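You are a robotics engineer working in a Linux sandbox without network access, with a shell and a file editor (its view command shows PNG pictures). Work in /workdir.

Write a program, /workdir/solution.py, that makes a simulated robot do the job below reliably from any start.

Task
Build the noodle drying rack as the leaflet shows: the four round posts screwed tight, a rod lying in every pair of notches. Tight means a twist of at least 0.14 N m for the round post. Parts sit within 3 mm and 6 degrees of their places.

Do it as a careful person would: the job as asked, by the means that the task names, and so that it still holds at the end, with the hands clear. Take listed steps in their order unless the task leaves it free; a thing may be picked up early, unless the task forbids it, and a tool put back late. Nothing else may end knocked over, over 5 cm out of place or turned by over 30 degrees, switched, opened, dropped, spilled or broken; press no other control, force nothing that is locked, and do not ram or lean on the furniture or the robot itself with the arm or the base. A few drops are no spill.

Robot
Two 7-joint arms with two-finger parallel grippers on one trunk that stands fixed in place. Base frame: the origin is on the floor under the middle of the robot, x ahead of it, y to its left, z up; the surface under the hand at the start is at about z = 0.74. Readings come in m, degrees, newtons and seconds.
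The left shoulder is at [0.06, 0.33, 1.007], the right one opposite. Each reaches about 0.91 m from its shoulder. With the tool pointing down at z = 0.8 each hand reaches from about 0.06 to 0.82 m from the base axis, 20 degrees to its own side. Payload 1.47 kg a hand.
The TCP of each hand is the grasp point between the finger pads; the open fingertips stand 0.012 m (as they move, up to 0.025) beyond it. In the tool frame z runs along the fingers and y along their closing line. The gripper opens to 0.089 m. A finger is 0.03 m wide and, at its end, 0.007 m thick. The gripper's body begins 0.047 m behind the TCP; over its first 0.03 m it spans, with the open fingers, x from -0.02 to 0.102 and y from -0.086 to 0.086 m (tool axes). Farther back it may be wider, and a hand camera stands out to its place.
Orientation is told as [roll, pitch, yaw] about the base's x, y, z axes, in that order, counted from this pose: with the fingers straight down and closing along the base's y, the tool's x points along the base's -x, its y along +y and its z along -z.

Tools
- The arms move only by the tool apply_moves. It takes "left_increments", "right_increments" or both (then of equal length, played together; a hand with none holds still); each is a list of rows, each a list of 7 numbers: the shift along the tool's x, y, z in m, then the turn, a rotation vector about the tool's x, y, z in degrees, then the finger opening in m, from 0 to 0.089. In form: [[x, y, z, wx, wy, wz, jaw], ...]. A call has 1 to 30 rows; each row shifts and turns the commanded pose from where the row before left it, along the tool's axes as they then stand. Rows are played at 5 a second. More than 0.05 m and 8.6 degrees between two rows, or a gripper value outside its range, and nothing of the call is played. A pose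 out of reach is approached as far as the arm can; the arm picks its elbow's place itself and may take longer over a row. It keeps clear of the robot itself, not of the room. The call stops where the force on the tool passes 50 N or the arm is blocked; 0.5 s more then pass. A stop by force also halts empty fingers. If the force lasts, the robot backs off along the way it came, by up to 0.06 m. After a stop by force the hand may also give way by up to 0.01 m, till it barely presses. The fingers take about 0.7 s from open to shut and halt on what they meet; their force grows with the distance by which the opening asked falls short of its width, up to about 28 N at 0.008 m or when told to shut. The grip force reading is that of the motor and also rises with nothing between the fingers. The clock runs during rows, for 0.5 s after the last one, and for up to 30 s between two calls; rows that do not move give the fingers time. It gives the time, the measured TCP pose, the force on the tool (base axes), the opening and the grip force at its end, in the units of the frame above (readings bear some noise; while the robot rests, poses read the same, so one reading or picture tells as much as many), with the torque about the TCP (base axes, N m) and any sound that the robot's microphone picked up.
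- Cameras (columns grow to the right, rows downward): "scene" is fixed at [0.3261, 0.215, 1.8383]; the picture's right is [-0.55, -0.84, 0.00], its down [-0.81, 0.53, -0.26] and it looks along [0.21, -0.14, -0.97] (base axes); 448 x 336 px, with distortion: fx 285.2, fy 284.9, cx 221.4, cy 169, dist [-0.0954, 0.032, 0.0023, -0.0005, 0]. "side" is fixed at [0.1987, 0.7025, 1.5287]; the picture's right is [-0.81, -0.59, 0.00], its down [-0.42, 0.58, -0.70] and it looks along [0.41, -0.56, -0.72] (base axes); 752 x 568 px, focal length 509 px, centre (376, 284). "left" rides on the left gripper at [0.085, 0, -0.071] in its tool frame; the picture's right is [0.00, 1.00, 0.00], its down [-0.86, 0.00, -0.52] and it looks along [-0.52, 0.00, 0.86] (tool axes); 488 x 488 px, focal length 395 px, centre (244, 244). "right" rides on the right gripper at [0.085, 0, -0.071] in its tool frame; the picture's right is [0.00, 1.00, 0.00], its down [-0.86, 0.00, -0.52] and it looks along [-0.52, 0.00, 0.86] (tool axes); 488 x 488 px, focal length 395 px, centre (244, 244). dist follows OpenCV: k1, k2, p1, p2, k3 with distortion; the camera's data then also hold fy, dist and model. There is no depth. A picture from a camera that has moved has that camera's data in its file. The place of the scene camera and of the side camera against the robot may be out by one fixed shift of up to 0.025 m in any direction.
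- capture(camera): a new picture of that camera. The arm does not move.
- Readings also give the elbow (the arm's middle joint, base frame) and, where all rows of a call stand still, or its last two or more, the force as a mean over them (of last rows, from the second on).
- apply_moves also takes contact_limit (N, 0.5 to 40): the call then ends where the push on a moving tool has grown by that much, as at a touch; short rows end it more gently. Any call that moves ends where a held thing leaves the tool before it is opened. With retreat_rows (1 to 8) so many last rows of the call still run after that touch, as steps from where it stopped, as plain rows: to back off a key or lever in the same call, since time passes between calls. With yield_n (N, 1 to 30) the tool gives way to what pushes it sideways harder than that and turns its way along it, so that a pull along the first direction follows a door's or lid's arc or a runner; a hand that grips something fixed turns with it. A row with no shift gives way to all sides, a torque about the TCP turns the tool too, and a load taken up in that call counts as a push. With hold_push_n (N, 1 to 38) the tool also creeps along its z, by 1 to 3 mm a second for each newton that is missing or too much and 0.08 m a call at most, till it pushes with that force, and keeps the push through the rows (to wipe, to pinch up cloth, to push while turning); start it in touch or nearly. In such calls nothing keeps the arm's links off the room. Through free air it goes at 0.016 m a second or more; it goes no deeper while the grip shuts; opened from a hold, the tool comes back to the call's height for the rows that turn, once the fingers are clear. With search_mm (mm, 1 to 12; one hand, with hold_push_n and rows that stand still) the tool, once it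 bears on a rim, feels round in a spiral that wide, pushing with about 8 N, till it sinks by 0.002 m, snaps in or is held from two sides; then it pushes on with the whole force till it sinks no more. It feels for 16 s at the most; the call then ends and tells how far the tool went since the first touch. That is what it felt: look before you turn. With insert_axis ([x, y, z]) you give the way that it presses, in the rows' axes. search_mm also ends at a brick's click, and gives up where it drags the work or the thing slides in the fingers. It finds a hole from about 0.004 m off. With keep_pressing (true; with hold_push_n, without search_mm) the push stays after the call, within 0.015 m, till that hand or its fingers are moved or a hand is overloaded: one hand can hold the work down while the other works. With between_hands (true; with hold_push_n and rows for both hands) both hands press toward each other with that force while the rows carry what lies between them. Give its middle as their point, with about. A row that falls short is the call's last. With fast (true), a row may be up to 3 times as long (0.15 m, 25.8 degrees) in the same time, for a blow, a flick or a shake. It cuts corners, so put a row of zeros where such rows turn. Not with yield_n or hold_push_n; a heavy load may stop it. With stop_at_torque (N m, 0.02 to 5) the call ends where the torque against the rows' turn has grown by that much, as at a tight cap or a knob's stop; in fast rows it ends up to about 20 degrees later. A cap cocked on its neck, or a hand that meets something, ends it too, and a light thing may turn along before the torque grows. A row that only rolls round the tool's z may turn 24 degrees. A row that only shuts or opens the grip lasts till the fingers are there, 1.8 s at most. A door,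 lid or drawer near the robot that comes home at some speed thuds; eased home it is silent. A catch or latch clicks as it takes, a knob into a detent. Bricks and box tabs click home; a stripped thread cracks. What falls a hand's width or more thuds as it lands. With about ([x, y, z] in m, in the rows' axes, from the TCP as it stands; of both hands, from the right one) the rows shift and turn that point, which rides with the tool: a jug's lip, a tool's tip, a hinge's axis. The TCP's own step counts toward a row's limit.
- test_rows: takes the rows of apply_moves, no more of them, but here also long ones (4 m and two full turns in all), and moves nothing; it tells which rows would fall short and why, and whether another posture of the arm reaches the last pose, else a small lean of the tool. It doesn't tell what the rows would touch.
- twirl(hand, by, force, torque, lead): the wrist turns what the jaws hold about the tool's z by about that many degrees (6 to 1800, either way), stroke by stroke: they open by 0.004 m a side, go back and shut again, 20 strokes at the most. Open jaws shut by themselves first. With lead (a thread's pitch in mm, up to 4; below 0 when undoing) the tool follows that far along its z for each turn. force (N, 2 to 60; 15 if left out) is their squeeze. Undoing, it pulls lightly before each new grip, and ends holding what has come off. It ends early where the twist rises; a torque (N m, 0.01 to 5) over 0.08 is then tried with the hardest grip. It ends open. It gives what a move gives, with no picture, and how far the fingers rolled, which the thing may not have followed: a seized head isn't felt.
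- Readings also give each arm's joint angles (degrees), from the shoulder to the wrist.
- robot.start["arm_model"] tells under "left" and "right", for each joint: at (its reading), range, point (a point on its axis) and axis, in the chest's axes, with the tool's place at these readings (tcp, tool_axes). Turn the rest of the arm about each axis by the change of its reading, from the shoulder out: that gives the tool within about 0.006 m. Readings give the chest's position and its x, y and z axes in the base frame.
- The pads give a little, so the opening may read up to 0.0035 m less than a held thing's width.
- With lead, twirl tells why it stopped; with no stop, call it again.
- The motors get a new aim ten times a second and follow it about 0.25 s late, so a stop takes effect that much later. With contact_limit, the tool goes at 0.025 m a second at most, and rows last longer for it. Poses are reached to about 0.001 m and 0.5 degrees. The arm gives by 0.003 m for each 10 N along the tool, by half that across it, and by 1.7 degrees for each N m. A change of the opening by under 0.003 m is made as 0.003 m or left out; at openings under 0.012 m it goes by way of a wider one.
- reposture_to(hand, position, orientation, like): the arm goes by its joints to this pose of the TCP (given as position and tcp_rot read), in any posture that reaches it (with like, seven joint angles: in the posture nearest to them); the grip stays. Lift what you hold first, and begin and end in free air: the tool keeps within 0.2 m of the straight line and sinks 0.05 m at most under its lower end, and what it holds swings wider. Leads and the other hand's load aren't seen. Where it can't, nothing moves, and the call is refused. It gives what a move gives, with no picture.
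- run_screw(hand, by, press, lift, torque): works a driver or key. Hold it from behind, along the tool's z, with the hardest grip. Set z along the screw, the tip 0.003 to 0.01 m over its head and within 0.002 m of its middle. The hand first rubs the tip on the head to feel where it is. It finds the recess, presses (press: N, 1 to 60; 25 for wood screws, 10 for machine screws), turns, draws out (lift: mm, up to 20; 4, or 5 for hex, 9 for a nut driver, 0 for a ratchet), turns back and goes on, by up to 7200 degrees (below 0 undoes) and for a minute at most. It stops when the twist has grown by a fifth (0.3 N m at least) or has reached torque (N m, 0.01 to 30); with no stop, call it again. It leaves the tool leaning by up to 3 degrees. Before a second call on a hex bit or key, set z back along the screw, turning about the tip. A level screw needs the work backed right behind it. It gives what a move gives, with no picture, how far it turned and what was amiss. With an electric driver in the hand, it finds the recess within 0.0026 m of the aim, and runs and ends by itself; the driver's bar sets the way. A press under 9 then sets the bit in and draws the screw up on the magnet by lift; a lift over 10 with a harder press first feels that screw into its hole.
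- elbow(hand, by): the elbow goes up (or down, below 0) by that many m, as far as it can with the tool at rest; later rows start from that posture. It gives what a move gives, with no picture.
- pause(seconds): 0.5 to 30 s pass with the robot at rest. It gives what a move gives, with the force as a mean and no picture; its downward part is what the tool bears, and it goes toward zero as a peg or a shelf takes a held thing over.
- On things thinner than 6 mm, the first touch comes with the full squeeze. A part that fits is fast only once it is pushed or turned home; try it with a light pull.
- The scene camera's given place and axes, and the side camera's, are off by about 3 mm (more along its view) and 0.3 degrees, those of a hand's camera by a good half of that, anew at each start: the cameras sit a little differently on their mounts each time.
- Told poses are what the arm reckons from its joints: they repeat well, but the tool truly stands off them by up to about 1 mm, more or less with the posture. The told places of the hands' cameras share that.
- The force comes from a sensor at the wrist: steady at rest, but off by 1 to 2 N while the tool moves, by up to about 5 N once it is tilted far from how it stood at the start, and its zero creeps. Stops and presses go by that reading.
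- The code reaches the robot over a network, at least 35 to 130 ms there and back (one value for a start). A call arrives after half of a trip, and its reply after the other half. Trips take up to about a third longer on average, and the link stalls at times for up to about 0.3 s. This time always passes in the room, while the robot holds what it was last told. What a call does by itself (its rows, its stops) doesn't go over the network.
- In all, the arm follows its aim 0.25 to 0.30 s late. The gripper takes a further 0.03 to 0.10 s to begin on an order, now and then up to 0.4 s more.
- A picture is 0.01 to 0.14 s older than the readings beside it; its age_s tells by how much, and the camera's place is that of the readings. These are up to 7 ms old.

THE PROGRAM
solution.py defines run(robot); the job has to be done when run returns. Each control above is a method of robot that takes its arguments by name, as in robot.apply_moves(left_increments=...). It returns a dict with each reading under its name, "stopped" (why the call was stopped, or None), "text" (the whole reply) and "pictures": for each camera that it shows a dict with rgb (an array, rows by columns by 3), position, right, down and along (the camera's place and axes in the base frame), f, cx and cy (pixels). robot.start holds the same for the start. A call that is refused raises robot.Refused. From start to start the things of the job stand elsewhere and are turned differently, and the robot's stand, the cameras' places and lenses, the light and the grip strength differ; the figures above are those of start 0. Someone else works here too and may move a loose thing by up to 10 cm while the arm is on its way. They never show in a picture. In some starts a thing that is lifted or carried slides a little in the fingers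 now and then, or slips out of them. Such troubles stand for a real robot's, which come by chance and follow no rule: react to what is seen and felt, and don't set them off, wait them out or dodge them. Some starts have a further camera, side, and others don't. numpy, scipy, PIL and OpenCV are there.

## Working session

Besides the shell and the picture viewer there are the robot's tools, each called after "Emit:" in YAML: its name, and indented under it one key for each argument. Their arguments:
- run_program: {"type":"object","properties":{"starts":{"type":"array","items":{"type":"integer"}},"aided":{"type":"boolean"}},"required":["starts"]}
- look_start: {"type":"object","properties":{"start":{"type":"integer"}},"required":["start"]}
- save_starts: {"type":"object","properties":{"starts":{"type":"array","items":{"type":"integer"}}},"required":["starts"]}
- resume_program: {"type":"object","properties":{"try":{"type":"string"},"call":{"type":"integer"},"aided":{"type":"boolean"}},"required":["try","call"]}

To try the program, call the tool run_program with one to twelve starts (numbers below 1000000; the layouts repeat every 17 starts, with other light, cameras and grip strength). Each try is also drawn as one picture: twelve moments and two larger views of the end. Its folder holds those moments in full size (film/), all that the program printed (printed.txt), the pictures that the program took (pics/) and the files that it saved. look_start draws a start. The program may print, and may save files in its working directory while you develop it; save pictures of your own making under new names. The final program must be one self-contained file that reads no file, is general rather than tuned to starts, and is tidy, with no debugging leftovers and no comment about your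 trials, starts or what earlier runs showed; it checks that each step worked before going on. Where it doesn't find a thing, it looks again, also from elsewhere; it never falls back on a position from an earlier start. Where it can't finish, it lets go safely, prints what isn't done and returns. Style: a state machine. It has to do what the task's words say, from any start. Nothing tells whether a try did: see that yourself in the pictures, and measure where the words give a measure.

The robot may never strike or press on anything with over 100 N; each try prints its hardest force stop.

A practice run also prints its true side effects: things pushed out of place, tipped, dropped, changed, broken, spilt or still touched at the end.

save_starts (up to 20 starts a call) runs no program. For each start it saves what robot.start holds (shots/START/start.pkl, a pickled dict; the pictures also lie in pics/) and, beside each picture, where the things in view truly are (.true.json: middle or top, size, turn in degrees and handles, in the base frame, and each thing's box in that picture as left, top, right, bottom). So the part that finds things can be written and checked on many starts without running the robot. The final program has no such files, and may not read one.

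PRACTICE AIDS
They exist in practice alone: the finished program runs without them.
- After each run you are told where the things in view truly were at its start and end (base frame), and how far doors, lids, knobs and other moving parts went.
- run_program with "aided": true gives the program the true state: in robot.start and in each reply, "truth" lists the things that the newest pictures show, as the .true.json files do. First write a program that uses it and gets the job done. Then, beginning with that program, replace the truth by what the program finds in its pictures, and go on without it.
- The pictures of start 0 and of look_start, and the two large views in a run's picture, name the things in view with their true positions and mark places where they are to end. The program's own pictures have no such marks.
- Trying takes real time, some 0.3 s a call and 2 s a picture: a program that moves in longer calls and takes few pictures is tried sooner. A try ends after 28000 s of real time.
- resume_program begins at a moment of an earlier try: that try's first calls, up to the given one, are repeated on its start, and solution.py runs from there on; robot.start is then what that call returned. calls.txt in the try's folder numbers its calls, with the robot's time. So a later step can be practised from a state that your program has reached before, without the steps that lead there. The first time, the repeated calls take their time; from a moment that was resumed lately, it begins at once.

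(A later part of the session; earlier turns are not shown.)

```bash
cd /workdir && cat src/c_vision.py src/c2_search.py
```

```text
# ---------------------------------------------------------------- measuring in pictures

FAINT_EDGE = 0.03       # change of brightness per pixel, as a share of the brightness
GLARE = 245
FIELD_STEP = 1 / 3      # edge fields are kept as whole numbers of this size
TABLE_TONE = np.array([1.255, 1.0, 0.715])
Fit = namedtuple("Fit", "motion score seen mount")


def edge_field(image):
    """Colour gradients as a doubled-angle vector field, so that an edge's sign does not matter."""
    gx, gy = (np.atleast_3d(cv2.Sobel(image, cv2.CV_32F, *order, scale=0.125)) for order in ((1, 0), (0, 1)))
    return np.dstack([(gx * gx - gy * gy).mean(2), (2 * gx * gy).mean(2)])


def material(colour):
    """Which colours are those of plain wood, and which those of the red-brown rails."""
    red, green, blue = np.moveaxis(colour + 1.0, -1, 0)
    warmth, redness = (red - blue) / (red + blue), (red - green) / (red + green)
    warm = (warmth > 0.12) & (redness > 0.24 * warmth)
    return warm & (redness <= 0.56 * warmth), warm & (redness > 0.56 * warmth)


def white_balance(pictures):
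    """Gains that give the table top, the commonest warm colour, its usual tone."""
    colours = np.concatenate([picture["rgb"][:280:4, ::4].reshape(-1, 3) for picture in pictures]) + 1.0
    colours = colours[colours.max(1) < GLARE]
    ratios = colours / colours[:, 1:2]
    warmth = ratios[:, 0] / ratios[:, 2]
    return TABLE_TONE / np.median(ratios[warmth > np.median(warmth) * 0.9], 0)


def true_colour(rgb, balance):
    """The balanced picture; where its red has burnt out, that is restored as for wood."""
    colour = (rgb * balance).astype(np.float32)
    red, green, blue = np.moveaxis(colour, -1, 0)
    as_wood = green * np.minimum((green / (blue + 1.0)) ** 0.55, 1.3)
    colour[..., 0] = np.where(rgb[..., 0] > GLARE, np.maximum(red, as_wood), red)
    return colour


def saturated(squared_contrast, faint=FAINT_EDGE):
    squared_contrast = np.maximum(squared_contrast, 0.0)
    return squared_contrast / (squared_contrast + faint ** 2)


def sampled(image, pixels):
    pixels = pixels.astype(np.float32)
    return cv2.remap(image, pixels[..., 0], pixels[..., 1], cv2.INTER_LINEAR, borderMode=cv2.BORDER_REPLICATE)


class View:
    """A hand camera's picture, with its place and with what the hand itself hides."""

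    def __init__(self, picture, in_hand, camera, mount, balance):
        axes = np.column_stack([picture["right"], picture["down"], picture["along"]])
        self.pose = pose(picture["position"], Rotation.from_matrix(axes).as_matrix()) @ mount
        self.focal, self.centre = picture["f"], np.array([picture["cx"], picture["cy"]]) - 0.5
        self.colour = true_colour(picture["rgb"], balance)
        self.in_hand, self.camera = in_hand, camera
        self.light = cv2.GaussianBlur(self.colour.mean(2), (0, 0), 3) + 20
        fine = cv2.GaussianBlur(cv2.resize(self.colour, None, fx=2, fy=2, interpolation=cv2.INTER_CUBIC), (0, 0), 1.3)
        # wood may be as bright as a tray, so edges of hue count as well
        warmth = (fine[..., 0] - fine[..., 2]) / (fine[..., 0] + fine[..., 2] + 40)
        field = edge_field(fine) + edge_field(warmth) * cv2.resize(2 * self.light, None, fx=2, fy=2)[..., None] ** 2
        self.field = np.rint(np.clip(4 * field / FIELD_STEP, -32767, 32767)).astype(np.int16)

    def project(self, points):
        local = carried(inverse(self.pose), points)
        return self.centre + self.focal * local[..., :2] / np.maximum(local[..., 2:], 1e-3)

    def covers(self, pixels, border=4):
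        return np.all((pixels > border) & (pixels < np.array(self.light.shape[::-1]) - 1 - border), -1)

    def unhidden(self, points, parts, margin):
        free = np.ones(len(points), bool)
        for part in parts:
            frame = inverse(part.pose)
            free[free] = ~part.shape.hides(carried(frame, self.pose[:3, 3]), carried(frame, points[free]), margin)
        return free

    def silhouette(self, parts):
        """A mask of the pixels that show `parts`, with their rims."""
        mask = np.zeros(self.light.shape, np.uint8)
        for part in parts:
            balls = part.balls()
            depths = carried(inverse(self.pose), balls[:, :3])[:, 2]
            for pixel, radius, depth in zip(self.project(balls[:, :3]), balls[:, 3], depths):
                if depth > 0.05:
                    size = int(self.focal * (radius + 0.002) / depth + 1.5)
                    cv2.circle(mask, np.rint(pixel).astype(int).tolist(), size, 1, -1)
        return mask

    def outline(self, parts, others):
        """Visible edge points of `parts` in the room, and the edges' normals in the picture."""
        points, directions = [], []
        for part in parts:
            local, along = part.shape.outline(carried(inverse(part.pose), self.pose[:3, 3]))
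            points.append(carried(part.pose, local))
            directions.append(along @ part.pose[:3, :3].T)
        points, directions = np.concatenate(points), np.concatenate(directions)
        run = self.project(points + 1e-3 * directions) - self.project(points)
        keep = self.covers(self.project(points)) & (length(run) > 0.15)
        keep[keep] = self.unhidden(points[keep], parts, -0.0003)
        keep[keep] = self.unhidden(points[keep], self.in_hand, 0.002)
        keep[keep] = self.unhidden(points[keep], others, 0.0002)
        return points[keep], unit(run[keep]) @ np.array([[0.0, 1.0], [-1.0, 0.0]])

    def contrast(self, pixels, normals, offsets):
        """Squared contrast of edges along `normals`, at `offsets` pixels from `pixels`."""
        field = FIELD_STEP * sampled(self.field, 2 * (pixels[:, None] + offsets[:, None] * normals[:, None]) + 0.5)
        nx, ny = normals.T[..., None]
        across = field[..., 0] * (nx * nx - ny * ny) + field[..., 1] * 2 * nx * ny
        return across / sampled(self.light, pixels[:, None]) ** 2


def small_motion(values, frame):
    """A shift (m) and a turn (degrees) along the axes of `frame` and about its origin."""
    axes, origin = frame[:3, :3], frame[:3, 3]
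    spin = turn(axes @ values[3:6])
    return pose(origin - spin @ origin + axes @ values[:3], spin)


def edge_peaks(contrast, offsets):
    """Strength and exact offset of the local maxima along each row of `contrast`."""
    level = np.sqrt(np.maximum(contrast, 0.0))
    before, after = np.roll(level, 1, 1), np.roll(level, -1, 1)
    is_peak = (level > before) & (level >= after)
    is_peak[:, [0, -1]] = False
    shift = 0.5 * (after - before) / np.maximum(2 * level - before - after, 1e-9)
    return saturated(contrast) * is_peak, offsets + np.clip(shift, -0.5, 0.5) * (offsets[1] - offsets[0])


def best_guess(strength, offsets, slopes):
    """Of many trial motions, in units of the spread, the one that lays the outline on most edges."""
    random = np.random.default_rng(0)
    best = np.zeros(slopes.shape[1])
    rows = np.arange(len(slopes))[::1 + len(slopes) // 300]
    for scale, blur in ((1.0, 1.6), (0.35, 1.0)):
        width = blur / (offsets[1] - offsets[0])
        reach = np.arange(-int(3 * width), int(3 * width) + 1)
        near = np.max([np.roll(strength[rows], k, 1) * np.exp(-0.5 * (k / width) ** 2) for k in reach], 0)
        trials = best + scale * np.vstack([0 * best, random.normal(size=(3000, len(best)))])
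        columns = np.rint((trials @ slopes[rows].T - offsets[0]) / (offsets[1] - offsets[0])).astype(int)
        merit = near[np.arange(len(rows)), np.clip(columns, 0, len(offsets) - 1)].mean(1)
        best = trials[np.argmax(merit - 0.004 * np.sum(trials ** 2, 1))]
    return best


def fit(parts, views, others, frame, spread, within=np.inf, mount_spread=None):
    """The rigid motion of `parts` that best lays their outlines on the edges in `views`.

    `spread` gives the expected shifts and turns along the axes of `frame`; only edges `within` that distance
    of its origin count.  With `mount_spread` the camera's place on the hand is fitted as well.
    """
    spread = np.concatenate([spread, np.zeros(6) if mount_spread is None else mount_spread])
    free = np.flatnonzero(spread)
    state = np.zeros(len(free))

    def motions(values):
        full = np.zeros(12)
        full[free] = values * spread[free]
        return small_motion(full[:6], frame), small_motion(full[6:], np.eye(4))

    def pixels_at(values, view, points):
        motion, mount = motions(values)
        return view.project(carried(view.pose @ inverse(view.pose @ mount) @ motion, points))

    score, seen = 0.0, 0
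    for searching in (True, False, False):
        motion = motions(state)[0]
        moved = [Part(part.shape, motion @ part.pose) for part in parts]
        samples = []
        for view in views:
            points, normals = view.outline(moved, others)
            points = carried(inverse(motion), points)
            close = length(points - frame[:3, 3]) < within
            if close.sum() >= 8:
                points, normals = points[close], normals[close]
                pixels = pixels_at(state, view, points)
                slopes = [np.sum((pixels_at(state + 0.01 * step, view, points) - pixels) * normals, 1) / 0.01
                          for step in np.eye(len(free))]
                samples.append((view, pixels, normals, np.column_stack(slopes)))
        if not samples:
            return Fit(np.eye(4), 0.0, 0, np.eye(4))
        slopes = np.concatenate([sample[3] for sample in samples])
        span = np.clip(np.ceil(2.5 * length(slopes).max()), 6, 60) if searching else 6
        offsets = np.arange(-span, span + 0.1, 0.5)
        strength, place = edge_peaks(np.concatenate([view.contrast(pixels, normals, offsets)
                                                     for view, pixels, normals, _ in samples]), offsets)
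        change = best_guess(strength, offsets, slopes) if searching else np.zeros(len(free))
        rows = np.arange(len(slopes))
        for tolerance in (2.0, 1.5, 1.2, 1.0, 0.8, 0.8):
            support = strength * np.exp(-0.5 * ((place - (slopes @ change)[:, None]) / tolerance) ** 2)
            choice = support.argmax(1)
            weight = support[rows, choice]
            weighted = slopes.T * weight / 1.5 ** 2
            change = np.linalg.solve(weighted @ slopes + np.eye(len(free)), weighted @ place[rows, choice] - state)
        state, score, seen = state + change, weight.mean(), len(rows)
    motion, mount = motions(state)
    return Fit(motion, score, seen, mount)


# ---------------------------------------------------------------- searching the table

CELL = 0.002
FEATURES = ("upright", "wood", "red wood")
EDGE_HEADINGS = range(0, 180, 15)
NO_PIN, HIDDEN_PIN = 0.14, 0.25     # a score under which there is no pin, and one that tells neither way
LYING = np.array([[0.0, 0.0, 1.0], [0.0, -1.0, 0.0], [1.0, 0.0, 0.0]])     # z along the table, x up

# How a part can rest: its axes, the height of its origin over what carries it, and the headings to try.
Rest = namedtuple("Rest", "rotation height headings")
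STANDING = {SQUARE_POST: Rest(np.eye(3), TENON, range(0, 90, 10)), ROUND_POST: Rest(np.eye(3), 0.0, [0])}
RESTS = {BASE: [Rest(np.eye(3), BASE_TOP - TABLE, np.arange(0, 180, 1.5))],
         SQUARE_POST: [STANDING[SQUARE_POST], Rest(LYING, 0.011, range(0, 360, 4))],
         ROUND_POST: [STANDING[ROUND_POST], Rest(LYING, 0.011, range(0, 360, 4))],
         RAIL: [Rest(LYING, 0.0, range(0, 180, 3)), Rest(LYING @ turn(Z, 90), 0.011, range(0, 360, 3)),
                Rest(LYING @ turn(Z, 180), 0.025, range(0, 180, 3))],
         ROD: [Rest(LYING, 0.012, np.arange(0, 180, 1.5))]}


def leaning_rests(shape):
    """The ways in which a part can lie with one end propped up on something."""
    span = np.ptp(shape.balls[:, 2])
    lifts = np.arange(0.018, (0.8 if shape is ROD else 0.6) * span, 0.018)
    for rest, lift in itertools.product(RESTS[shape], [*lifts, *-lifts] if shape in STANDING else lifts):
        if rest is not STANDING.get(shape):
            rotation = turn(Y, np.degrees(np.arcsin(lift / span))) @ rest.rotation
            yield Rest(rotation, -np.min(shape.edges[:, 0] @ rotation[2]), np.arange(0, 360, rest.headings[1]))


def spread_out(items, count):
    return items[np.linspace(0, len(items) - 1, count).astype(int)]


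def mean_at(maps, offsets):
    """For every cell, the mean of the maps' values (bytes) at their offsets from that cell, from 0 to 1."""
    total = np.zeros(maps[0].shape, np.uint16)
    rows, columns = total.shape
    for values, (i, j) in zip(maps, np.rint(offsets[:, :2] / CELL).astype(int)):
        source = values[max(i, 0):rows + min(i, 0), max(j, 0):columns + min(j, 0)]
        total[max(-i, 0):rows - max(i, 0), max(-j, 0):columns - max(j, 0)] += source
    return total / np.float32(255 * len(maps))


class Survey:
    """Several views laid onto level planes, to look for resting parts where none of the `known` ones is."""

    grid = np.dstack(np.meshgrid(np.arange(0.24, 0.96, CELL), np.arange(-0.76, 0.76, CELL), indexing="ij"))

    def __init__(self, views, known=()):
        self.views = views
        self.unexplained = [1 - view.silhouette(known) for view in views]
        self.levels = {}

    def layers(self, height):
        """For each view: the cells it spans, its colours there and where they count."""
        points = np.dstack([self.grid, np.full(self.grid.shape[:2], height)])
        for view, unexplained in zip(self.views, self.unexplained):
            coarse = points[::4, ::4]
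            valid = view.covers(view.project(coarse), 6)
            valid[valid] = view.unhidden(coarse[valid], view.in_hand, 0.003)
            if valid.sum() > 20:
                cells = tuple(slice(4 * index.min(), 4 * index.max() + 1) for index in np.nonzero(valid))
                pixels = view.project(points[cells])
                valid = np.kron(valid, np.ones((4, 4), np.uint8))[cells]
                valid = cv2.erode(valid, np.ones((3, 3))) * view.covers(pixels) * sampled(unexplained, pixels)
                yield view, cells, sampled(cv2.GaussianBlur(view.colour, (0, 0), 0.8), pixels), valid

    def colours(self, height):
        total, count = np.zeros((*self.grid.shape[:2], 3)), np.zeros(self.grid.shape[:2])
        for _, cells, colour, valid in self.layers(height):
            total[cells] += colour * valid[..., None]
            count[cells] += valid
        return total / np.maximum(count, 1)[..., None]

    def evidence(self, level):
        """Maps of how well the views agree, at a height (cm), on each of the FEATURES and EDGE_HEADINGS."""
        if level not in self.levels:
            total, count = np.zeros((*self.grid.shape[:2], 5), np.float32), np.zeros(self.grid.shape[:2], np.float32)
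            for view, cells, colour, valid in self.layers(level / 100):
                field = edge_field(colour) / (cv2.GaussianBlur(colour.mean(2), (0, 0), 2)[..., None] + 20) ** 2
                field = unit(field) * saturated(length(field), 1.5 * FAINT_EDGE)[..., None]
                away = 2 * np.radians(heading(self.grid[cells] - view.pose[:2, 3]))
                upright = field[..., 0] * np.cos(away) - field[..., 1] * np.sin(away)
                total[cells] += np.dstack([upright, *material(colour), field]) * valid[..., None]
                count[cells] += valid
            total /= count[..., None] + 0.3
            maps = {feature: total[..., k] for k, feature in enumerate(FEATURES)}
            maps.update({angle: total[..., 3:] @ toward(-2 * angle)[:2].astype(np.float32) for angle in EDGE_HEADINGS})
            maps = {kind: cv2.GaussianBlur(np.maximum(values, 0.0), (0, 0), 0.7) for kind, values in maps.items()}
            self.levels[level] = {kind: cv2.convertScaleAbs(values, alpha=255) for kind, values in maps.items()}
        return self.levels[level]

    def support(self, points, kinds, height):
        """For a part's origin over every cell, the mean evidence at its `points`."""
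        maps = [self.evidence(round(100 * (height + point[2])))[kind] for point, kind in zip(points, kinds)]
        return mean_at(maps, points)

    def candidates(self, shape, rest, floor, count, area=True):
        """The likeliest poses of `shape` resting in this way on something at height `floor`, in the cells of `area`."""
        above = rest.rotation.T @ (3.0 * Z + 0.001 * X)
        points, directions = shape.outline(above)
        keep = ~shape.hides(above, points, -0.0003) & (np.abs(directions @ rest.rotation[2]) < 0.8)
        points, directions = points[keep] @ rest.rotation.T, directions[keep] @ rest.rotation.T
        groups = [np.flatnonzero((np.abs(directions[:, 0]) > 0.7) == lengthwise) for lengthwise in (True, False)]
        chosen = np.concatenate([spread_out(group, size) for group, size in zip(groups, (40, 24))])
        corners = np.array(list(itertools.product((-0.011, 0.011), (-0.011, 0.011), np.arange(0.01, POST, 0.02))))
        inside = spread_out(shape.balls[shape.balls[:, 3] > 0.005, :3], 9) @ rest.rotation.T
        height = floor + rest.height
        best, best_heading = np.zeros((2, *self.grid.shape[:2]), np.float32)
        for angle in rest.headings:
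            headings = 15 * (np.rint((heading(directions[chosen]) + angle) / 15).astype(int) % 12)
            total = self.support(points[chosen] @ turn(Z, angle).T, headings, height)
            if rest is STANDING[SQUARE_POST]:
                total = 0.35 * total + self.support(corners @ turn(Z, angle).T, itertools.repeat("upright"), height)
            total *= self.support(inside @ turn(Z, angle).T, itertools.repeat(FEATURES[1 + (shape is RAIL)]), height)
            best_heading[total > best] = angle
            best = np.maximum(best, total)
        peaks = np.argwhere((best == cv2.dilate(best, np.ones((9, 9)))) & (best > 0.08) & area)
        peaks = peaks[np.argsort(-best[tuple(peaks.T)])[:count]]
        return [Part(shape, pose([*self.grid[i, j], height], turn(Z, best_heading[i, j]) @ rest.rotation))
                for i, j in peaks]


def from_one_camera(part, views):
    """The views of the camera that sees more of the part; the two arms never quite agree."""
    groups = [[view for view in views if view.camera == camera] for camera in ("left", "right")]
    return max(groups, key=lambda group: sum(view.covers(view.project(part.balls()[:, :3])).mean() for view in group))


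def has_its_colour(part, score, views, others):
    """Whether the part's place shows the part's colour; the better its outline matched, the less of that is asked."""
    right = []
    for view in views:
        balls = part.balls()[part.shape.balls[:, 3] > 0.005]
        points = balls[:, :3] + balls[:, 3:] * unit(view.pose[:3, 3] - balls[:, :3])
        points = points[view.covers(view.project(points))]
        points = points[view.unhidden(points, view.in_hand + others, 0.002)]
        if len(points):
            right.extend(material(sampled(view.colour, view.project(points)[None])[0])[part.shape is RAIL])
    return np.mean(right or [0]) > np.interp(score, (0.5, 0.65, 0.8), (0.6, 0.25, -0.05))


def right_way_round(post, views, others):
    """The fallen post, turned end for end if its pin shows at the other end; None if it shows at neither."""
    def pin_match(end):
        pin = pose(carried(end.pose, (0, 0, POST + 0.014)))
        found = fit([end], views, others, pin, [0.0007] * 3 + [0.0] * 3, within=0.0125)
        return found.score if found.seen else HIDDEN_PIN

    ends = [post, Part(post.shape, post.pose @ pose(POST * Z, turn(X, 180)))]
    scores = [pin_match(end) for end in ends]
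    return ends[np.argmax(scores)] if max(scores) > NO_PIN else None


def lowest(part):
    return np.min(part.balls() @ (0, 0, 1, -1))


def overlap(a, b):
    """How deep two parts reach into each other (below zero: the gap between them)."""
    first, second = a.balls(), b.balls()
    depth = (first[:, 3:] + second[:, 3] - length(first[:, None, :3] - second[:, :3])).max()
    between_teeth = {a.shape, b.shape} == {ROD, RAIL}
    return depth - np.clip(depth, 0.0, 0.009) if between_teeth else depth
```

```bash
cd /workdir && cat src/d_arm.py
```

```text
# ---------------------------------------------------------------- the arms

SHOULDERS = {"left": np.array([0.06, 0.33, 1.007]), "right": np.array([0.06, -0.33, 1.007])}
CAMERA = np.array([0.085, 0.0, -0.071])
JAW_OPEN = 0.089
MAX_ROWS = 30
TOUCH = 4.0             # newtons
MAX_STRETCH = 0.638
MAX_WRIST_TURN = 125.0
WRIST, FOREARM_RADIUS = 0.247, 0.08        # the wrist lies this far behind the tool point


class Halted(Exception):
    """A move that should have gone through free air did not get there."""


class OutOfReach(Halted):
    """The arm's joints did not let it get there."""


class Arm:
    """One arm with its camera: moves along straight lines and keeps its latest readings."""

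    def __init__(self, robot, name):
        self.robot, self.name = robot, name
        self.reading = robot.start
        self.jaw = min(self.read("width"), JAW_OPEN)
        self.side = 1 if name == "left" else -1
        self.shoulder = SHOULDERS[name]
        self.mount, self.balance = np.eye(4), np.ones(3)
        self.load = None        # the part in the fingers, with its pose in the tool frame
        self.aim = self.pose    # the commanded pose, from which the rows count

    def read(self, key):
        return self.reading[f"{self.name}_{key}"]

    @property
    def pose(self):
        attitude = Rotation.from_euler("xyz", self.read("tcp_rot"), degrees=True).as_matrix()
        return pose(self.read("position"), attitude @ FINGERS_DOWN)

    def twist(self, centre):
        """The torque on the tool about the vertical through `centre`, as the sensor reads it."""
        return self.read("ft_torque")[2] + np.cross(self.pose[:3, 3] - centre, self.read("ft_force"))[2]

    def bearing(self, point):
        return heading(np.asarray(point) - self.shoulder)

    @staticmethod
    def wrist(tool):
        return tool[..., :3, 3] - WRIST * tool[..., :3, 2]

    def stretch(self, tool):
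        """Distance from the shoulder to the wrist's joint when the tool stands at `tool`."""
        reach = self.wrist(tool) - self.shoulder
        ahead = np.sum(reach * tool[..., :3, 2], -1)
        return np.hypot(ahead, length(reach - ahead[..., None] * tool[..., :3, 2]) - 0.076)

    def wrist_turn(self, tool):
        """Roughly how far the last joint is from the middle of its range."""
        return wrapped(yaw_of(tool) - self.bearing(self.wrist(tool)) - 180.0)

    def forearm_gap(self, tool, balls):
        """The smallest gap between the forearm, with the elbow on the low side, and any of the balls."""
        wrist = self.wrist(tool)
        back = self.shoulder + 0.6 * (MAX_STRETCH - self.stretch(tool)) * Z - wrist
        share = np.clip((balls[:, :3] - wrist) @ back / (back @ back), 0.0, 1.0)
        return np.min(length(wrist + share[:, None] * back - balls[:, :3]) - balls[:, 3], initial=1.0) - FOREARM_RADIUS

    def relaxed_joints(self):
        """Roughly the joint angles that give the present pose with the elbow straight up."""
        joints = np.array(self.read("joint angles"))
        joints[::2] = self.side * np.array([-self.bearing(self.wrist(self.pose)), 0.0, 0.0, self.wrist_turn(self.pose)])
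        return joints

    @property
    def winding(self):
        """How far the shoulder's joints have drifted from the relaxed posture."""
        return np.abs(self.relaxed_joints() - self.read("joint angles"))[:3].max()

    def unwind(self):
        with contextlib.suppress(self.robot.Refused):
            self.reading = self.robot.reposture_to(hand=self.name, like=self.relaxed_joints().tolist(),
                                                   position=self.read("position"), orientation=self.read("tcp_rot"))
            self.aim = self.pose

    def effort(self, tool):
        """How awkward a tool pose is; infinite where the arm cannot take it."""
        stretch, wrist, lean = self.stretch(tool), np.abs(self.wrist_turn(tool)), length(lean_of(tool))
        cost = (np.maximum(stretch - 0.59, 0.0) / 0.03) ** 2 + (wrist / 90.0) ** 2 + (lean / 22.0) ** 2 + lean / 40.0
        return np.where((stretch < MAX_STRETCH) & (wrist < MAX_WRIST_TURN) & (lean < 62.0), cost, np.inf)

    def within_reach(self, tool):
        """The pose, drawn toward the shoulder as far as it takes to reach it."""
        for _ in range(150):
            if self.stretch(tool) < MAX_STRETCH:
                break
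            tool = shifted(tool, -0.004 * toward(self.bearing(tool[:3, 3])))
        return tool

    def overhead(self, camera):
        """The tool pose that puts the camera at this point, looking nearly straight down."""
        outward = self.bearing(camera) / 2
        rotation = hand_rotation(180.0 + outward, 28.0 * toward(outward))
        return self.within_reach(pose(camera - rotation @ CAMERA, rotation))

    def path(self, goals, step, sweep):
        """Poses from here through `goals`; the hand turns the way its last joint allows."""
        poses, start = [], self.aim
        wound = self.side * self.read("joint angles")[6]
        wound += wrapped(self.wrist_turn(start) - wound)
        for goal in goals:
            yaw, lean, shift = yaw_of(start), lean_of(start), goal[:3, 3] - start[:3, 3]
            spin, swing = wrapped(yaw_of(goal) - yaw), lean_of(goal) - lean
            if abs(spin) > 10.0 or length(shift) > 0.1:
                spin += 360.0 * round((self.wrist_turn(goal) - wound - spin) / 360.0)
            count = int(np.ceil(max(length(shift) / step, (abs(spin) + length(swing)) / sweep, 1.0)))
            poses += [pose(start[:3, 3] + share * shift, hand_rotation(yaw + share * spin, lean + share * swing))
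                      for share in np.arange(1, count + 1) / count]
            start, wound = goal, wound + spin + wrapped(self.wrist_turn(goal) - wound - spin)
        return poses

    def rows(self, poses):
        """Increments through `poses`, rounded as the robot rounds them, and the pose that they lead to."""
        rows, aim = [], self.aim
        for goal in poses:
            change = inverse(aim) @ goal
            shift, spin = np.round(change[:3, 3], 4), np.round(rotation_vector(change[:3, :3]), 1)
            rows.append([*shift.tolist(), *spin.tolist(), round(float(self.jaw), 4)])
            aim = aim @ pose(shift, turn(spin))
        return rows, aim

    def can_follow(self, goals):
        rows, _ = self.rows(self.path(goals, 0.5, 60.0))
        reply = self.robot.test_rows(**{f"{self.name}_increments": rows[:MAX_ROWS]})
        return f"{self.name} hand would fall short" not in reply

    def play(self, poses, **options):
        """Goes through `poses`, a row each; returns why it was stopped, or None."""
        for batch in np.array_split(poses, int(np.ceil(len(poses) / MAX_ROWS))):
            rows, aim = self.rows(batch)
            self.reading = self.robot.apply_moves(**{f"{self.name}_increments": rows}, **options)
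            error = inverse(aim) @ self.pose
            on_course = length(error[:3, 3]) < 0.003
            cut_short = self.reading["stopped"] or f"{self.name} hand out of reach" in self.reading["text"]
            if cut_short or "hold_push_n" in options or not (on_course or options):
                trust = 1.0
            else:       # the readings scatter about the commanded pose, so they only slowly correct it
                trust = on_course * min(0.25 + 2.0 * length((aim - self.aim)[:3, 3]), 0.8)
            self.aim = aim @ pose(trust * error[:3, 3], turn(rotation_vector(error[:3, :3]), trust))
            if self.reading["stopped"]:
                return self.reading["stopped"]
            if cut_short and (self.distance_to(poses[-1]) > 0.004 or length(rotation_vector(error[:3, :3])) > 3.0):
                raise OutOfReach("the arm fell short")
        return None

    def distance_to(self, tool):
        return length((tool - self.pose)[:3, 3])

    def follow(self, poses):
        """Goes through `poses` in free air."""
        stopped = self.play(poses)
        if not stopped and 0.004 < self.distance_to(poses[-1]) < 0.03:
            stopped = self.play(self.path(poses[-1:], 0.015, 5.0))
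        if stopped or self.distance_to(poses[-1]) > 0.008:
            raise Halted(stopped or "the arm lags behind")

    def move(self, *goals, step=0.02):
        self.follow(self.path(goals, step, 7.5))

    def rise(self, by):
        with contextlib.suppress(OutOfReach):
            self.follow([self.within_reach(tool) for tool in self.path([shifted(self.aim, by * Z)], 0.012, 7.5)])

    def feel_through(self, *goals, force=TOUCH, step=0.004):
        """Goes slowly through `goals` or up to the first touch; tells whether it was stopped."""
        return bool(self.play(self.path(goals, step, 2.0), contact_limit=force))

    def set_jaw(self, opening):
        self.jaw = opening
        self.play([self.aim])

    def snapshot(self):
        """A picture, and the things at the hand that stand in its way."""
        in_hand = [fingers(self.pose, self.read("width"))]
        if self.load:
            in_hand.append(Part(self.load.shape, self.pose @ self.load.pose))
        return self.robot.capture(camera=self.name)["pictures"][self.name], in_hand

    def view(self, snapshot=None):
        return View(*(snapshot or self.snapshot()), self.name, self.mount, self.balance)
```

```bash
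cd /workdir && cat src/e_scene.py
```

```text
# ---------------------------------------------------------------- what is where

STOCK = {RAIL: 4, ROD: 8, ROUND_POST: 4, SQUARE_POST: 4}
SURE_FIT, GOOD_FIT, FAIR_FIT = 0.58, 0.45, 0.35
THREAD, PITCH = 0.0042, 0.001       # a round post slides onto its stud up to THREAD above its seat
TOLERANCE = {SQUARE_POST: 0.0027, ROUND_POST: 0.0021, RAIL: 0.0022, ROD: 0.0018}
MAX_CORRECTIONS = 4


class Slot:
    """A place on the rack; `entry` is how far above it a part first meets what holds it."""

    def __init__(self, step, shape, place, entry, supports=()):
        self.step, self.shape, self.place, self.entry, self.supports = step, shape, place, entry, supports
        self.part, self.tight = None, False
        self.correction = None      # the shift that the part needs although it sits on its supports
        self.attempts, self.corrections = 0, 0

    def fill(self, part):
        self.part, self.tight, self.correction = part, False, None

    def ask_for(self, correction):
        self.correction = correction if self.corrections < MAX_CORRECTIONS else None

    @property
    def done(self):
        return self.part is not None and self.correction is None and (self.tight or self.shape is not ROUND_POST)

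    def __str__(self):
        return f"step {self.step}, {self.shape.name} at {np.round(self.place[:3, 3], 3).tolist()} on the base"


def rack_slots():
    """The places of all parts, by the steps of the leaflet (step 1 is the base itself)."""
    slots, holders = [], [[]] * 4
    for step, shape, level in ((2, SQUARE_POST, 0.0), (5, ROUND_POST, POST + RAIL_BODY)):
        into, onto = (TENON, STUD) if shape is SQUARE_POST else (STUD - RAIL_BODY, PIN)
        posts = [Slot(step, shape, pose((x, y, level)), into, below) for (x, y), below in zip(HOLES, holders)]
        rails = [Slot(step + 1, RAIL, pose((pair[0].place[0, 3], 0.0, level + POST), turn(Z, 90) @ LYING), onto, pair)
                 for pair in (posts[:2], posts[2:])]
        rods = [Slot(step + 2, ROD, pose((0.0, y, level + POST + RAIL_BODY + ROD_RADIUS), LYING), 0.009, rails)
                for y in NOTCHES]
        slots, holders = slots + posts + rails + rods, [[post] for post in posts]
    return slots


class Ground:
    """Heights of the table, the trays and other things, taken from their colours."""

    def __init__(self, views, base, parts):
        parts = [part for part in parts if lowest(part) > (TABLE + TRAY) / 2]
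        colour = Survey(views, parts).colours((TABLE + TRAY) / 2)
        wooden = np.logical_or(*material(colour)).astype(np.uint8)
        edge = int(np.median(np.argmax(cv2.erode(wooden, np.ones((9, 1))), 0))) - 4
        self.edge = Survey.grid[max(edge, 0), 0, 0]
        on_base = outside_base(base.pose, np.dstack([Survey.grid, wooden])) < 0.006
        other = ((wooden == 0) & ~on_base & (Survey.grid[..., 0] > self.edge + 0.004)).astype(np.uint8)
        other = cv2.morphologyEx(other, cv2.MORPH_CLOSE, np.ones((3, 3)))
        bulky = cv2.morphologyEx(other, cv2.MORPH_OPEN, np.ones((21, 21)))
        labels, trays = cv2.connectedComponents(bulky)[1], np.zeros_like(other)
        under_parts = [labels[self.cells(part.middle)] for part in parts]
        for label in {label for label in under_parts if label and under_parts.count(label) > 2}:
            corners = cv2.boxPoints(cv2.minAreaRect(cv2.findNonZero((labels == label).astype(np.uint8))))
            cv2.fillConvexPoly(trays, np.rint(corners).astype(np.int32), 1)
        elsewhere = 1 - cv2.dilate(trays, np.ones((9, 9)))
        things = cv2.dilate(bulky * elsewhere, np.ones((31, 31))) * other * elsewhere
        things = cv2.morphologyEx(things, cv2.MORPH_CLOSE, np.ones((61, 61)))       # closed over wood-coloured print
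        depth = cv2.distanceTransform(things, cv2.DIST_L2, 3) * CELL
        self.heights = np.where(trays, TRAY, TABLE + things * np.minimum(0.02 + 1.5 * depth, 0.2)).astype(np.float32)
        self.room = cv2.distanceTransform((self.heights < TABLE + 0.001).astype(np.uint8), cv2.DIST_L2, 3) * CELL
        self.heights = cv2.dilate(self.heights, np.ones((3, 3)))

    @staticmethod
    def cells(points):
        index = np.rint((np.asarray(points)[..., :2] - Survey.grid[0, 0]) / CELL).astype(int)
        return tuple(np.moveaxis(np.clip(index, 0, np.array(Survey.grid.shape[:2]) - 1), -1, 0))


def rail_roll(rail):
    return angle_between(rail[:3, 0], Z)


def outside_base(base, points):
    """How far points lie outside the outline of the base at pose `base`."""
    return np.max(np.abs(carried(inverse(base), points)[..., :2]) - BASE_HALF, -1)


class Scene:
    """The base, the parts on it and the loose ones, kept up to date from pictures."""

    def __init__(self):
        self.base, self.ground = Part(BASE, pose(BASE_TOP * Z)), None
        self.slots, self.loose = rack_slots(), []
        self.holders = np.zeros((0, 4))      # cups, pegs and cradles on the trays, as balls
        self.mirages = []                    # matches that a closer look did not bear out
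        self.snags = []                      # tool poses at which a move was stopped
        self.shut_in = None                  # the loose part for whose sake rods are taken out of the rack

    def rack(self):
        return [self.base] + [slot.part for slot in self.slots if slot.part]

    def others(self, *parts):
        return [part for part in self.rack() + self.loose if part not in parts]

    def missing(self, shape):
        return STOCK[shape] - sum(part.shape is shape for part in self.others())

    def supplier(self, arms, shape):
        """The arm that has the loose parts of this shape at hand."""
        stock = [part.middle for part in self.loose if part.shape is shape] or [self.base.middle]
        return min(arms, key=lambda arm: length(arm.shoulder - np.mean(stock, 0)))

    def height(self, points):
        on_base = outside_base(self.base.pose, points) < 0.003
        return np.maximum(self.ground.heights[Ground.cells(points)], BASE_TOP * on_base)

    def forget(self, part):
        self.loose = [other for other in self.loose if other is not part]
        for slot in self.slots:
            if slot.part is part:
                slot.fill(None)

    def obstacles(self, *but):
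        parts = [Part(RIM, part.pose) if part is self.base else part for part in self.others(*but)]
        return np.vstack([self.holders] + [part.balls() for part in parts])

    def open_space(self, *but):
        """For every cell of the ground, how far around it is level and bare."""
        heights = self.height(np.dstack([Survey.grid, self.ground.heights])).astype(np.float32)
        bare = (cv2.morphologyEx(heights, cv2.MORPH_GRADIENT, np.ones((3, 3))) < 0.002) & (heights < BASE_TOP + 0.001)
        bare &= Survey.grid[..., 0] > self.ground.edge
        bare[Ground.cells(self.obstacles(*but))] = False
        return cv2.distanceTransform(bare.astype(np.uint8), cv2.DIST_L2, 3) * CELL

    def headroom(self, tool, opening):
        """How far the hand stays above the ground."""
        corners = carried(tool, hand_corners(opening))
        return np.min(corners[:, 2] - self.height(corners))

    def clearance(self, arm, tool, opening, obstacles, load=None):
        """The smallest gap between the arm, with what it holds, and everything else; the ground may come closer."""
        gap = min(hand_gap(hand_boxes(opening), tool, obstacles), arm.forearm_gap(tool, obstacles),
                  self.headroom(tool, opening) + 0.003)
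        return min(gap, self.part_clearance(Part(load.shape, tool @ load.pose), obstacles)) if load else gap

    def part_clearance(self, part, obstacles, sagging=False):
        """The smallest gap around a held part; if `sagging`, also when it slides down and tips in the fingers."""
        balls = part.balls()[::2]
        sag = sagging * (0.014 + 0.5 * length(balls[:, :2] - part.middle[:2]))
        offsets = balls[:, None, :3] - obstacles[:, :3]
        offsets[..., 2] -= np.clip(offsets[..., 2], 0.0, sag[:, None])
        gaps = length(offsets) - balls[:, 3:] - obstacles[:, 3]
        return min(gaps.min(initial=1.0), np.min(balls[:, 2] - balls[:, 3] - sag - self.height(balls[:, :3])))

    def misgiving(self, tools):
        """A cost for tool poses like those at which a move was stopped."""
        return sum(3.0 * (length((tools - snag)[..., :2, 3]) < 0.02) * (likeness(tools, snag) > 2.95)
                   for snag in self.snags)

    def target(self, slot):
        """Where the slot's part belongs, going by the parts that carry it."""
        place = self.base.pose @ slot.place
        supports = [support.part for support in slot.supports if support.part]
        if not supports:
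            return place
        if slot.shape is ROD:
            points = [min(carried(rail.pose, [(RAIL_BODY, 0, notch) for notch in NOTCHES]),
                          key=lambda point: length(point - place[:3, 3])) for rail in supports]
        else:
            points = [carried(post.pose, (0, 0, POST + 0.02)) for post in supports]
        shift = (np.mean(points, 0) - place[:3, 3]) * (1, 1, 0)
        if slot.shape is ROD:
            shift -= place[:3, 2] * (shift @ place[:3, 2])
        if len(points) == 2:
            place = turned(place, place[:3, 3], Z, wrapped(heading(points[1] - points[0]) - heading(place[:3, 2]), 180))
        return shifted(place, shift)

    def offset(self, slot, part):
        return part.middle - Part(slot.shape, self.base.pose @ slot.place).middle

    def misplacement(self, slot, part):
        """How far the part is from the slot's place; infinite unless it sits on the slot's supports."""
        offset, axis = self.offset(slot, part), (self.base.pose @ slot.place)[:3, 2]
        if slot.shape in STANDING:      # a post cannot sink below its seat
            seated = offset[2] < 0.004 + THREAD * (slot.shape is ROUND_POST)
        else:                           # both ends have to be in line with their notches or pins
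            reach, play, rise = (0.125, 0.0055, 0.007) if slot.shape is ROD else (0.085, 0.009, 0.004)
            aside = np.abs(np.array([offset, reach * part.pose[:3, 2]]) @ np.cross(Z, axis)).sum()
            seated = aside < play and abs(offset[2]) < rise and (slot.shape is ROD or rail_roll(part.pose) < 5.0)
        level = abs(wrapped(angle_between(part.pose[:3, 2], axis), 180)) < 5.0
        return length(offset[:2]) if seated and level and length(offset[:2]) < 0.011 else np.inf

    def way_home(self, slot):
        """The level shift that brings the slot's part to its place; a rod can only go lengthwise."""
        way, axis = -self.offset(slot, slot.part) * (1, 1, 0), (self.base.pose @ slot.place)[:3, 2]
        return axis * (way @ axis) if slot.shape is ROD else way

    def measure(self, part, views, shift, spin):
        """Where a resting part is in a close look, if it is near where it was thought to be; else None."""
        spread, others = [shift, shift, 0.0007, 0.4, 0.4, spin], self.others(part)
        found = fit([part], views, others, pose(part.middle), spread)
        result = Part(part.shape, found.motion @ part.pose)
        if found.score < FAIR_FIT or not has_its_colour(result, found.score, views, others):
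            return None
        for step in (-0.034, -0.017, 0.017, 0.034) if part.shape is RAIL else ():      # its teeth repeat
            rival = Part(RAIL, result.pose @ pose(step * Z))
            if fit([rival], views, others, pose(rival.middle), spread).score > found.score + 0.04:
                return None
        return result.pose

    def locate(self, part, views, shift, tilt, least=GOOD_FIT):
        """Fits a part's pose, searching on where the match is a poor one; returns the score, or 0 if not found."""
        roll = 0.0 if part.shape in (ROUND_POST, ROD) else tilt
        vaguest = [0.002, 0.002, 0.0005, 0, 0, 12.0] if part.shape is SQUARE_POST else [0.0005, 0.0005, 0.008, 0, 0, 0]
        usual, wide = [shift] * 3 + [tilt, tilt, roll], [1.5 * shift] * 3 + [3 * tilt, 3 * tilt, 6 * roll]
        best, views = Fit(np.eye(4), 0.0, 0, None), from_one_camera(part, views)
        for stage, spread in enumerate((usual, vaguest, wide, [0.001] * 3 + [1.0, 1.0, roll])):
            if stage == 0 or stage == 1 and part.shape is ROD or 0.2 < best.score < 0.66:
                trial = Part(part.shape, best.motion @ part.pose)
                found = fit([trial], views, self.others(part), pose(trial.middle, trial.pose[:3, :3]), spread)
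                if found.score > best.score and found.seen > 30:
                    best = found._replace(motion=found.motion @ best.motion)
        moved = Part(part.shape, best.motion @ part.pose)
        if best.score >= least and part.shape in STANDING and moved.pose[2, 2] < 0.9:
            moved = right_way_round(moved, views, self.others(part))
        if best.score < least or not moved or lowest(moved) < TABLE - 0.004:
            return 0.0
        if not has_its_colour(moved, best.score, views, self.others(part)):
            return 0.0
        part.pose = moved.pose
        return best.score

    def sight_rack(self, view, focus, within=np.inf):
        """The small motion from where the rack is believed to stand to where the view shows it; None if it does not."""
        found = fit(self.rack(), [view], self.loose, pose(focus), [0.002, 0.002, 0.0005, 0.0, 0.0, 0.5], within)
        return found.motion if found.score > FAIR_FIT else None

    def refit_foot(self, views):
        """Measures the base with its own posts alone, since the frames above may lean a little."""
        foot = [self.base] + [slot.part for slot in self.slots[:len(HOLES)] if slot.part and self.covered(slot)]
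        found = fit(foot, views, self.others(*foot), pose(self.base.middle), [0.001, 0.001, 0.0005, 0.0, 0.0, 0.3])
        for part in foot if found.score > GOOD_FIT else ():
            part.pose = shifted(found.motion, -found.motion[2, 3] * Z) @ part.pose

    def refit_rack(self, views, shift=0.002, spin=0.7):
        """Measures anew where the rack stands, searching the table after a poor match; tells whether it was seen."""
        found = fit(self.rack(), views, self.loose, pose(self.base.middle), [shift, shift, 0.0005, 0.0, 0.0, spin])
        if found.score < GOOD_FIT:
            return self.find_base(views)
        self.move_rack(shifted(found.motion, (BASE_TOP - (found.motion @ self.base.pose)[2, 3]) * Z))
        return True

    def move_rack(self, motion):
        riders = [part for part in self.loose if outside_base(self.base.pose, part.middle) < 0.0]
        for part in self.rack() + riders:
            part.pose = motion @ part.pose

    def find_base(self, views):
        """Looks all over the table for the base, with what stands on it; tells whether it was seen."""
        def match(guess, shift, spin, one_camera=True):
            guess = guess @ pose(rotation=turn(Z, 180 * (guess[:3, 0] @ self.base.pose[:3, 0] < 0)))
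            rack = [Part(part.shape, guess @ inverse(self.base.pose) @ part.pose) for part in self.rack()]
            found = fit(rack, from_one_camera(rack[0], views) if one_camera else views, [], guess,
                        [shift, shift, 0.0, 0.0, 0.0, spin])
            return found.score * (found.seen > 300), found.motion @ guess

        guesses = Survey(views).candidates(BASE, RESTS[BASE][0], TABLE, 16) + [self.base]
        matches = sorted((match(guess.pose, 0.004, 1.5) for guess in guesses), key=lambda entry: -entry[0])
        matches += [match(where, 0.015, 2.0) for _, where in matches[:3]]       # its rods and rims look alike
        score, where = max(matches, key=lambda entry: entry[0])
        if score > FAIR_FIT:
            self.move_rack(match(where, 0.004, 1.5, one_camera=False)[1] @ inverse(self.base.pose))
        return score > FAIR_FIT

    def is_borne(self, part):
        """Whether the part rests low down, on the base or on other parts, and reaches into nothing."""
        balls, contact = part.balls(), max(overlap(part, other) for other in self.others(part))
        outside = outside_base(self.base.pose, balls[:, :3])
        if np.any((outside < -0.004) & (balls[:, 2] < BASE_TOP - 0.008 * (part.shape is SQUARE_POST))):
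            return False
        if contact > 0.005 or self.ground and np.mean(self.ground.heights[Ground.cells(balls)] > TRAY + 0.005) > 0.2:
            return False
        return lowest(part) < (BASE_TOP + 0.006 if outside.min() < 0.0 else TRAY + 0.016) or contact > -0.005

    def find_loose(self, views, shape, floors, rests, tries):
        """Matches for the missing parts of one shape, each with its score."""
        survey, matches = Survey(views, self.others(self.base)), []
        area = self.ground is None or self.ground.heights < TRAY + 0.005
        for floor, rest in itertools.product(floors, rests):
            for guess in survey.candidates(shape, rest, floor, tries * (1 + self.missing(shape)), area):
                contact = max(overlap(guess, other) for other in self.others())
                if floor <= BASE_TOP or contact > -0.008:
                    score = self.locate(guess, views, 0.003, 1.5)
                    if score and self.is_borne(guess):
                        matches.append((score, guess))
        return matches

    def doubt(self, part):
        """How much less a match counts where there was a false one before, or along the base's look-alike rim."""
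        along_rim = np.median(np.abs(outside_base(self.base.pose, part.balls()[:, :3]))) < 0.016
        return 0.1 * (along_rim + sum(length(part.middle - mirage.middle) < 0.008 for mirage in self.mirages))

    def admit(self, matches, least):
        """Takes the best matches for real parts, as long as some are missing and there is room for them."""
        matches = [(score - self.doubt(part), part) for score, part in matches]
        for score, part in sorted(matches, key=lambda match: -match[0]):
            vacant = part not in self.loose and all(overlap(part, other) < 0.005 for other in self.others())
            if score > least and self.missing(part.shape) > 0 and vacant:
                self.loose.append(part)

    def take_stock(self, views):
        """Keeps the loose parts that are still in place and looks for the others, in likely places first."""
        matches = [(self.locate(part, views, 0.002, 1.0, FAIR_FIT + 0.04), part) for part in self.loose]
        self.loose = [part for score, part in matches if score and not self.is_astray(part)]
        self.admit(matches, SURE_FIT)
        for slot in filter(self.may_have_caught, self.slots):
            part = Part(slot.shape, self.target(slot))
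            if self.locate(part, views, 0.0015, 0.7, GOOD_FIT + 0.05) and np.isfinite(self.misplacement(slot, part)):
                slot.fill(part)
        rails = [slot for slot in self.slots if slot.part and slot.shape is RAIL]
        on_rack = sorted({BASE_TOP + slot.place[2, 3] + 0.022 for slot in rails})
        stages = (([TRAY - 0.001], lambda shape: RESTS[shape][:1], 3),
                  ([TRAY - 0.004, BASE_TOP] + on_rack, RESTS.get, 3),
                  ([TRAY - 0.003, BASE_TOP], leaning_rests, 1))
        for (floors, rests, tries), shape in itertools.product(stages, STOCK):
            if self.missing(shape) > 0:
                matches += self.find_loose(views, shape, floors, rests(shape), tries)
                self.admit(matches, SURE_FIT)
        for slot, angle in itertools.product(self.slots, range(0, 360, 30)):        # a post may be stuck askew
            if slot.shape in STANDING and self.may_have_caught(slot):
                mouth = shifted(self.target(slot), 0.7 * slot.entry * Z)
                part = Part(slot.shape, turned(mouth, mouth[:3, 3], toward(angle), 15.0))
                if self.locate(part, views, 0.003, 3.0, SURE_FIT) and length((part.pose - mouth)[:3, 3]) < 0.01:
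                    self.loose.append(part)
        self.admit(matches, GOOD_FIT)

    def may_have_caught(self, slot):
        """Whether a missing part could have dropped into the slot."""
        supported = all(support.part for support in slot.supports)
        return not slot.part and supported and self.missing(slot.shape) > 0 and not self.occupants(slot)

    def covered(self, slot):
        """Whether other parts of the rack rest on the slot's part or hide it."""
        return any(slot in other.supports or other.shape is slot.shape is ROD and other.step > slot.step
                   for other in self.slots if other.part)

    def frames_at_rest(self):
        """Whether no frame is due to be shifted and no screwing is under way; either makes the rods creep."""
        return (all(slot.correction is None for slot in self.slots if slot.shape is not ROD)
                and len({slot.done for slot in self.slots if slot.shape is ROUND_POST}) == 1)

    def review(self, views):
        """Measures the topmost parts of the rack and notes which of them are gone, unseated or shifted."""
        self.refit_foot(views)
        for slot in reversed(self.slots):
            if not slot.part or self.covered(slot):
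                continue
            part, slot.correction = slot.part, None
            if not self.locate(part, views, 0.0015, 0.7, FAIR_FIT):
                print(f"{slot}: not seen there")
                slot.fill(None)
                continue
            error = self.misplacement(slot, part)
            if np.isinf(error):
                if not slot.tight:
                    print(f"{slot}: not seated")
                    slot.fill(None)
                    self.loose.append(part)
            elif slot.shape is ROD:     # its height is hard to see, and it follows the frames when they are set right
                part.pose = shifted(self.target(slot), -self.way_home(slot))
                if error > TOLERANCE[ROD] and length(self.way_home(slot)) > 0.001 and self.frames_at_rest():
                    slot.ask_for(self.way_home(slot))
            elif error > TOLERANCE[slot.shape]:
                slot.ask_for(self.way_home(slot))
            elif slot.shape in STANDING:
                unscrewed = slot.shape is ROUND_POST and not slot.tight
                part.pose = shifted(self.base.pose @ slot.place, THREAD * unscrewed * Z)

    def occupants(self, slot):
        """The loose parts that lie where the slot's part belongs, or that it would shut in again."""
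        return [part for part in self.loose if overlap(part, Part(slot.shape, self.target(slot))) > -0.002
                or slot.shape is ROD and part is self.shut_in]

    def free_rods(self):
        """The rods in the rack that can be lifted straight out of it."""
        top = max((slot.step for slot in self.slots if slot.part and slot.shape is RAIL), default=0)
        return [slot.part for slot in self.slots if slot.part and slot.shape is ROD and slot.step > top]

    def is_astray(self, part):
        """Whether the loose part lies off the trays or by the base, where the growing rack may shut it in."""
        return abs(self.height(part.middle) - TRAY) > 0.002 or self.gap_to_base(part) < 0.02

    def gap_to_base(self, part):
        return outside_base(self.base.pose, part.balls()[:, :3]).min()

    def note_holders(self):
        """Remembers the cups, pegs and cradles that the parts rest in at the start."""
        for part in self.loose:
            if part.shape in (SQUARE_POST, ROUND_POST) and part.pose[2, 2] > 0.98:
                radius = 0.013 if part.shape is SQUARE_POST else 0.005
                self.holders = np.vstack([self.holders, [*part.pose[:2, 3], TRAY + 0.004, radius]])
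            elif part.shape is ROD and part.pose[2, 3] > TRAY + 0.011:
                cradles = carried(part.pose, [(0, 0, -0.11), (0, 0, 0.11)]) - 0.008 * Z
                self.holders = np.vstack([self.holders, np.column_stack([cradles, (0.011, 0.011)])])
```

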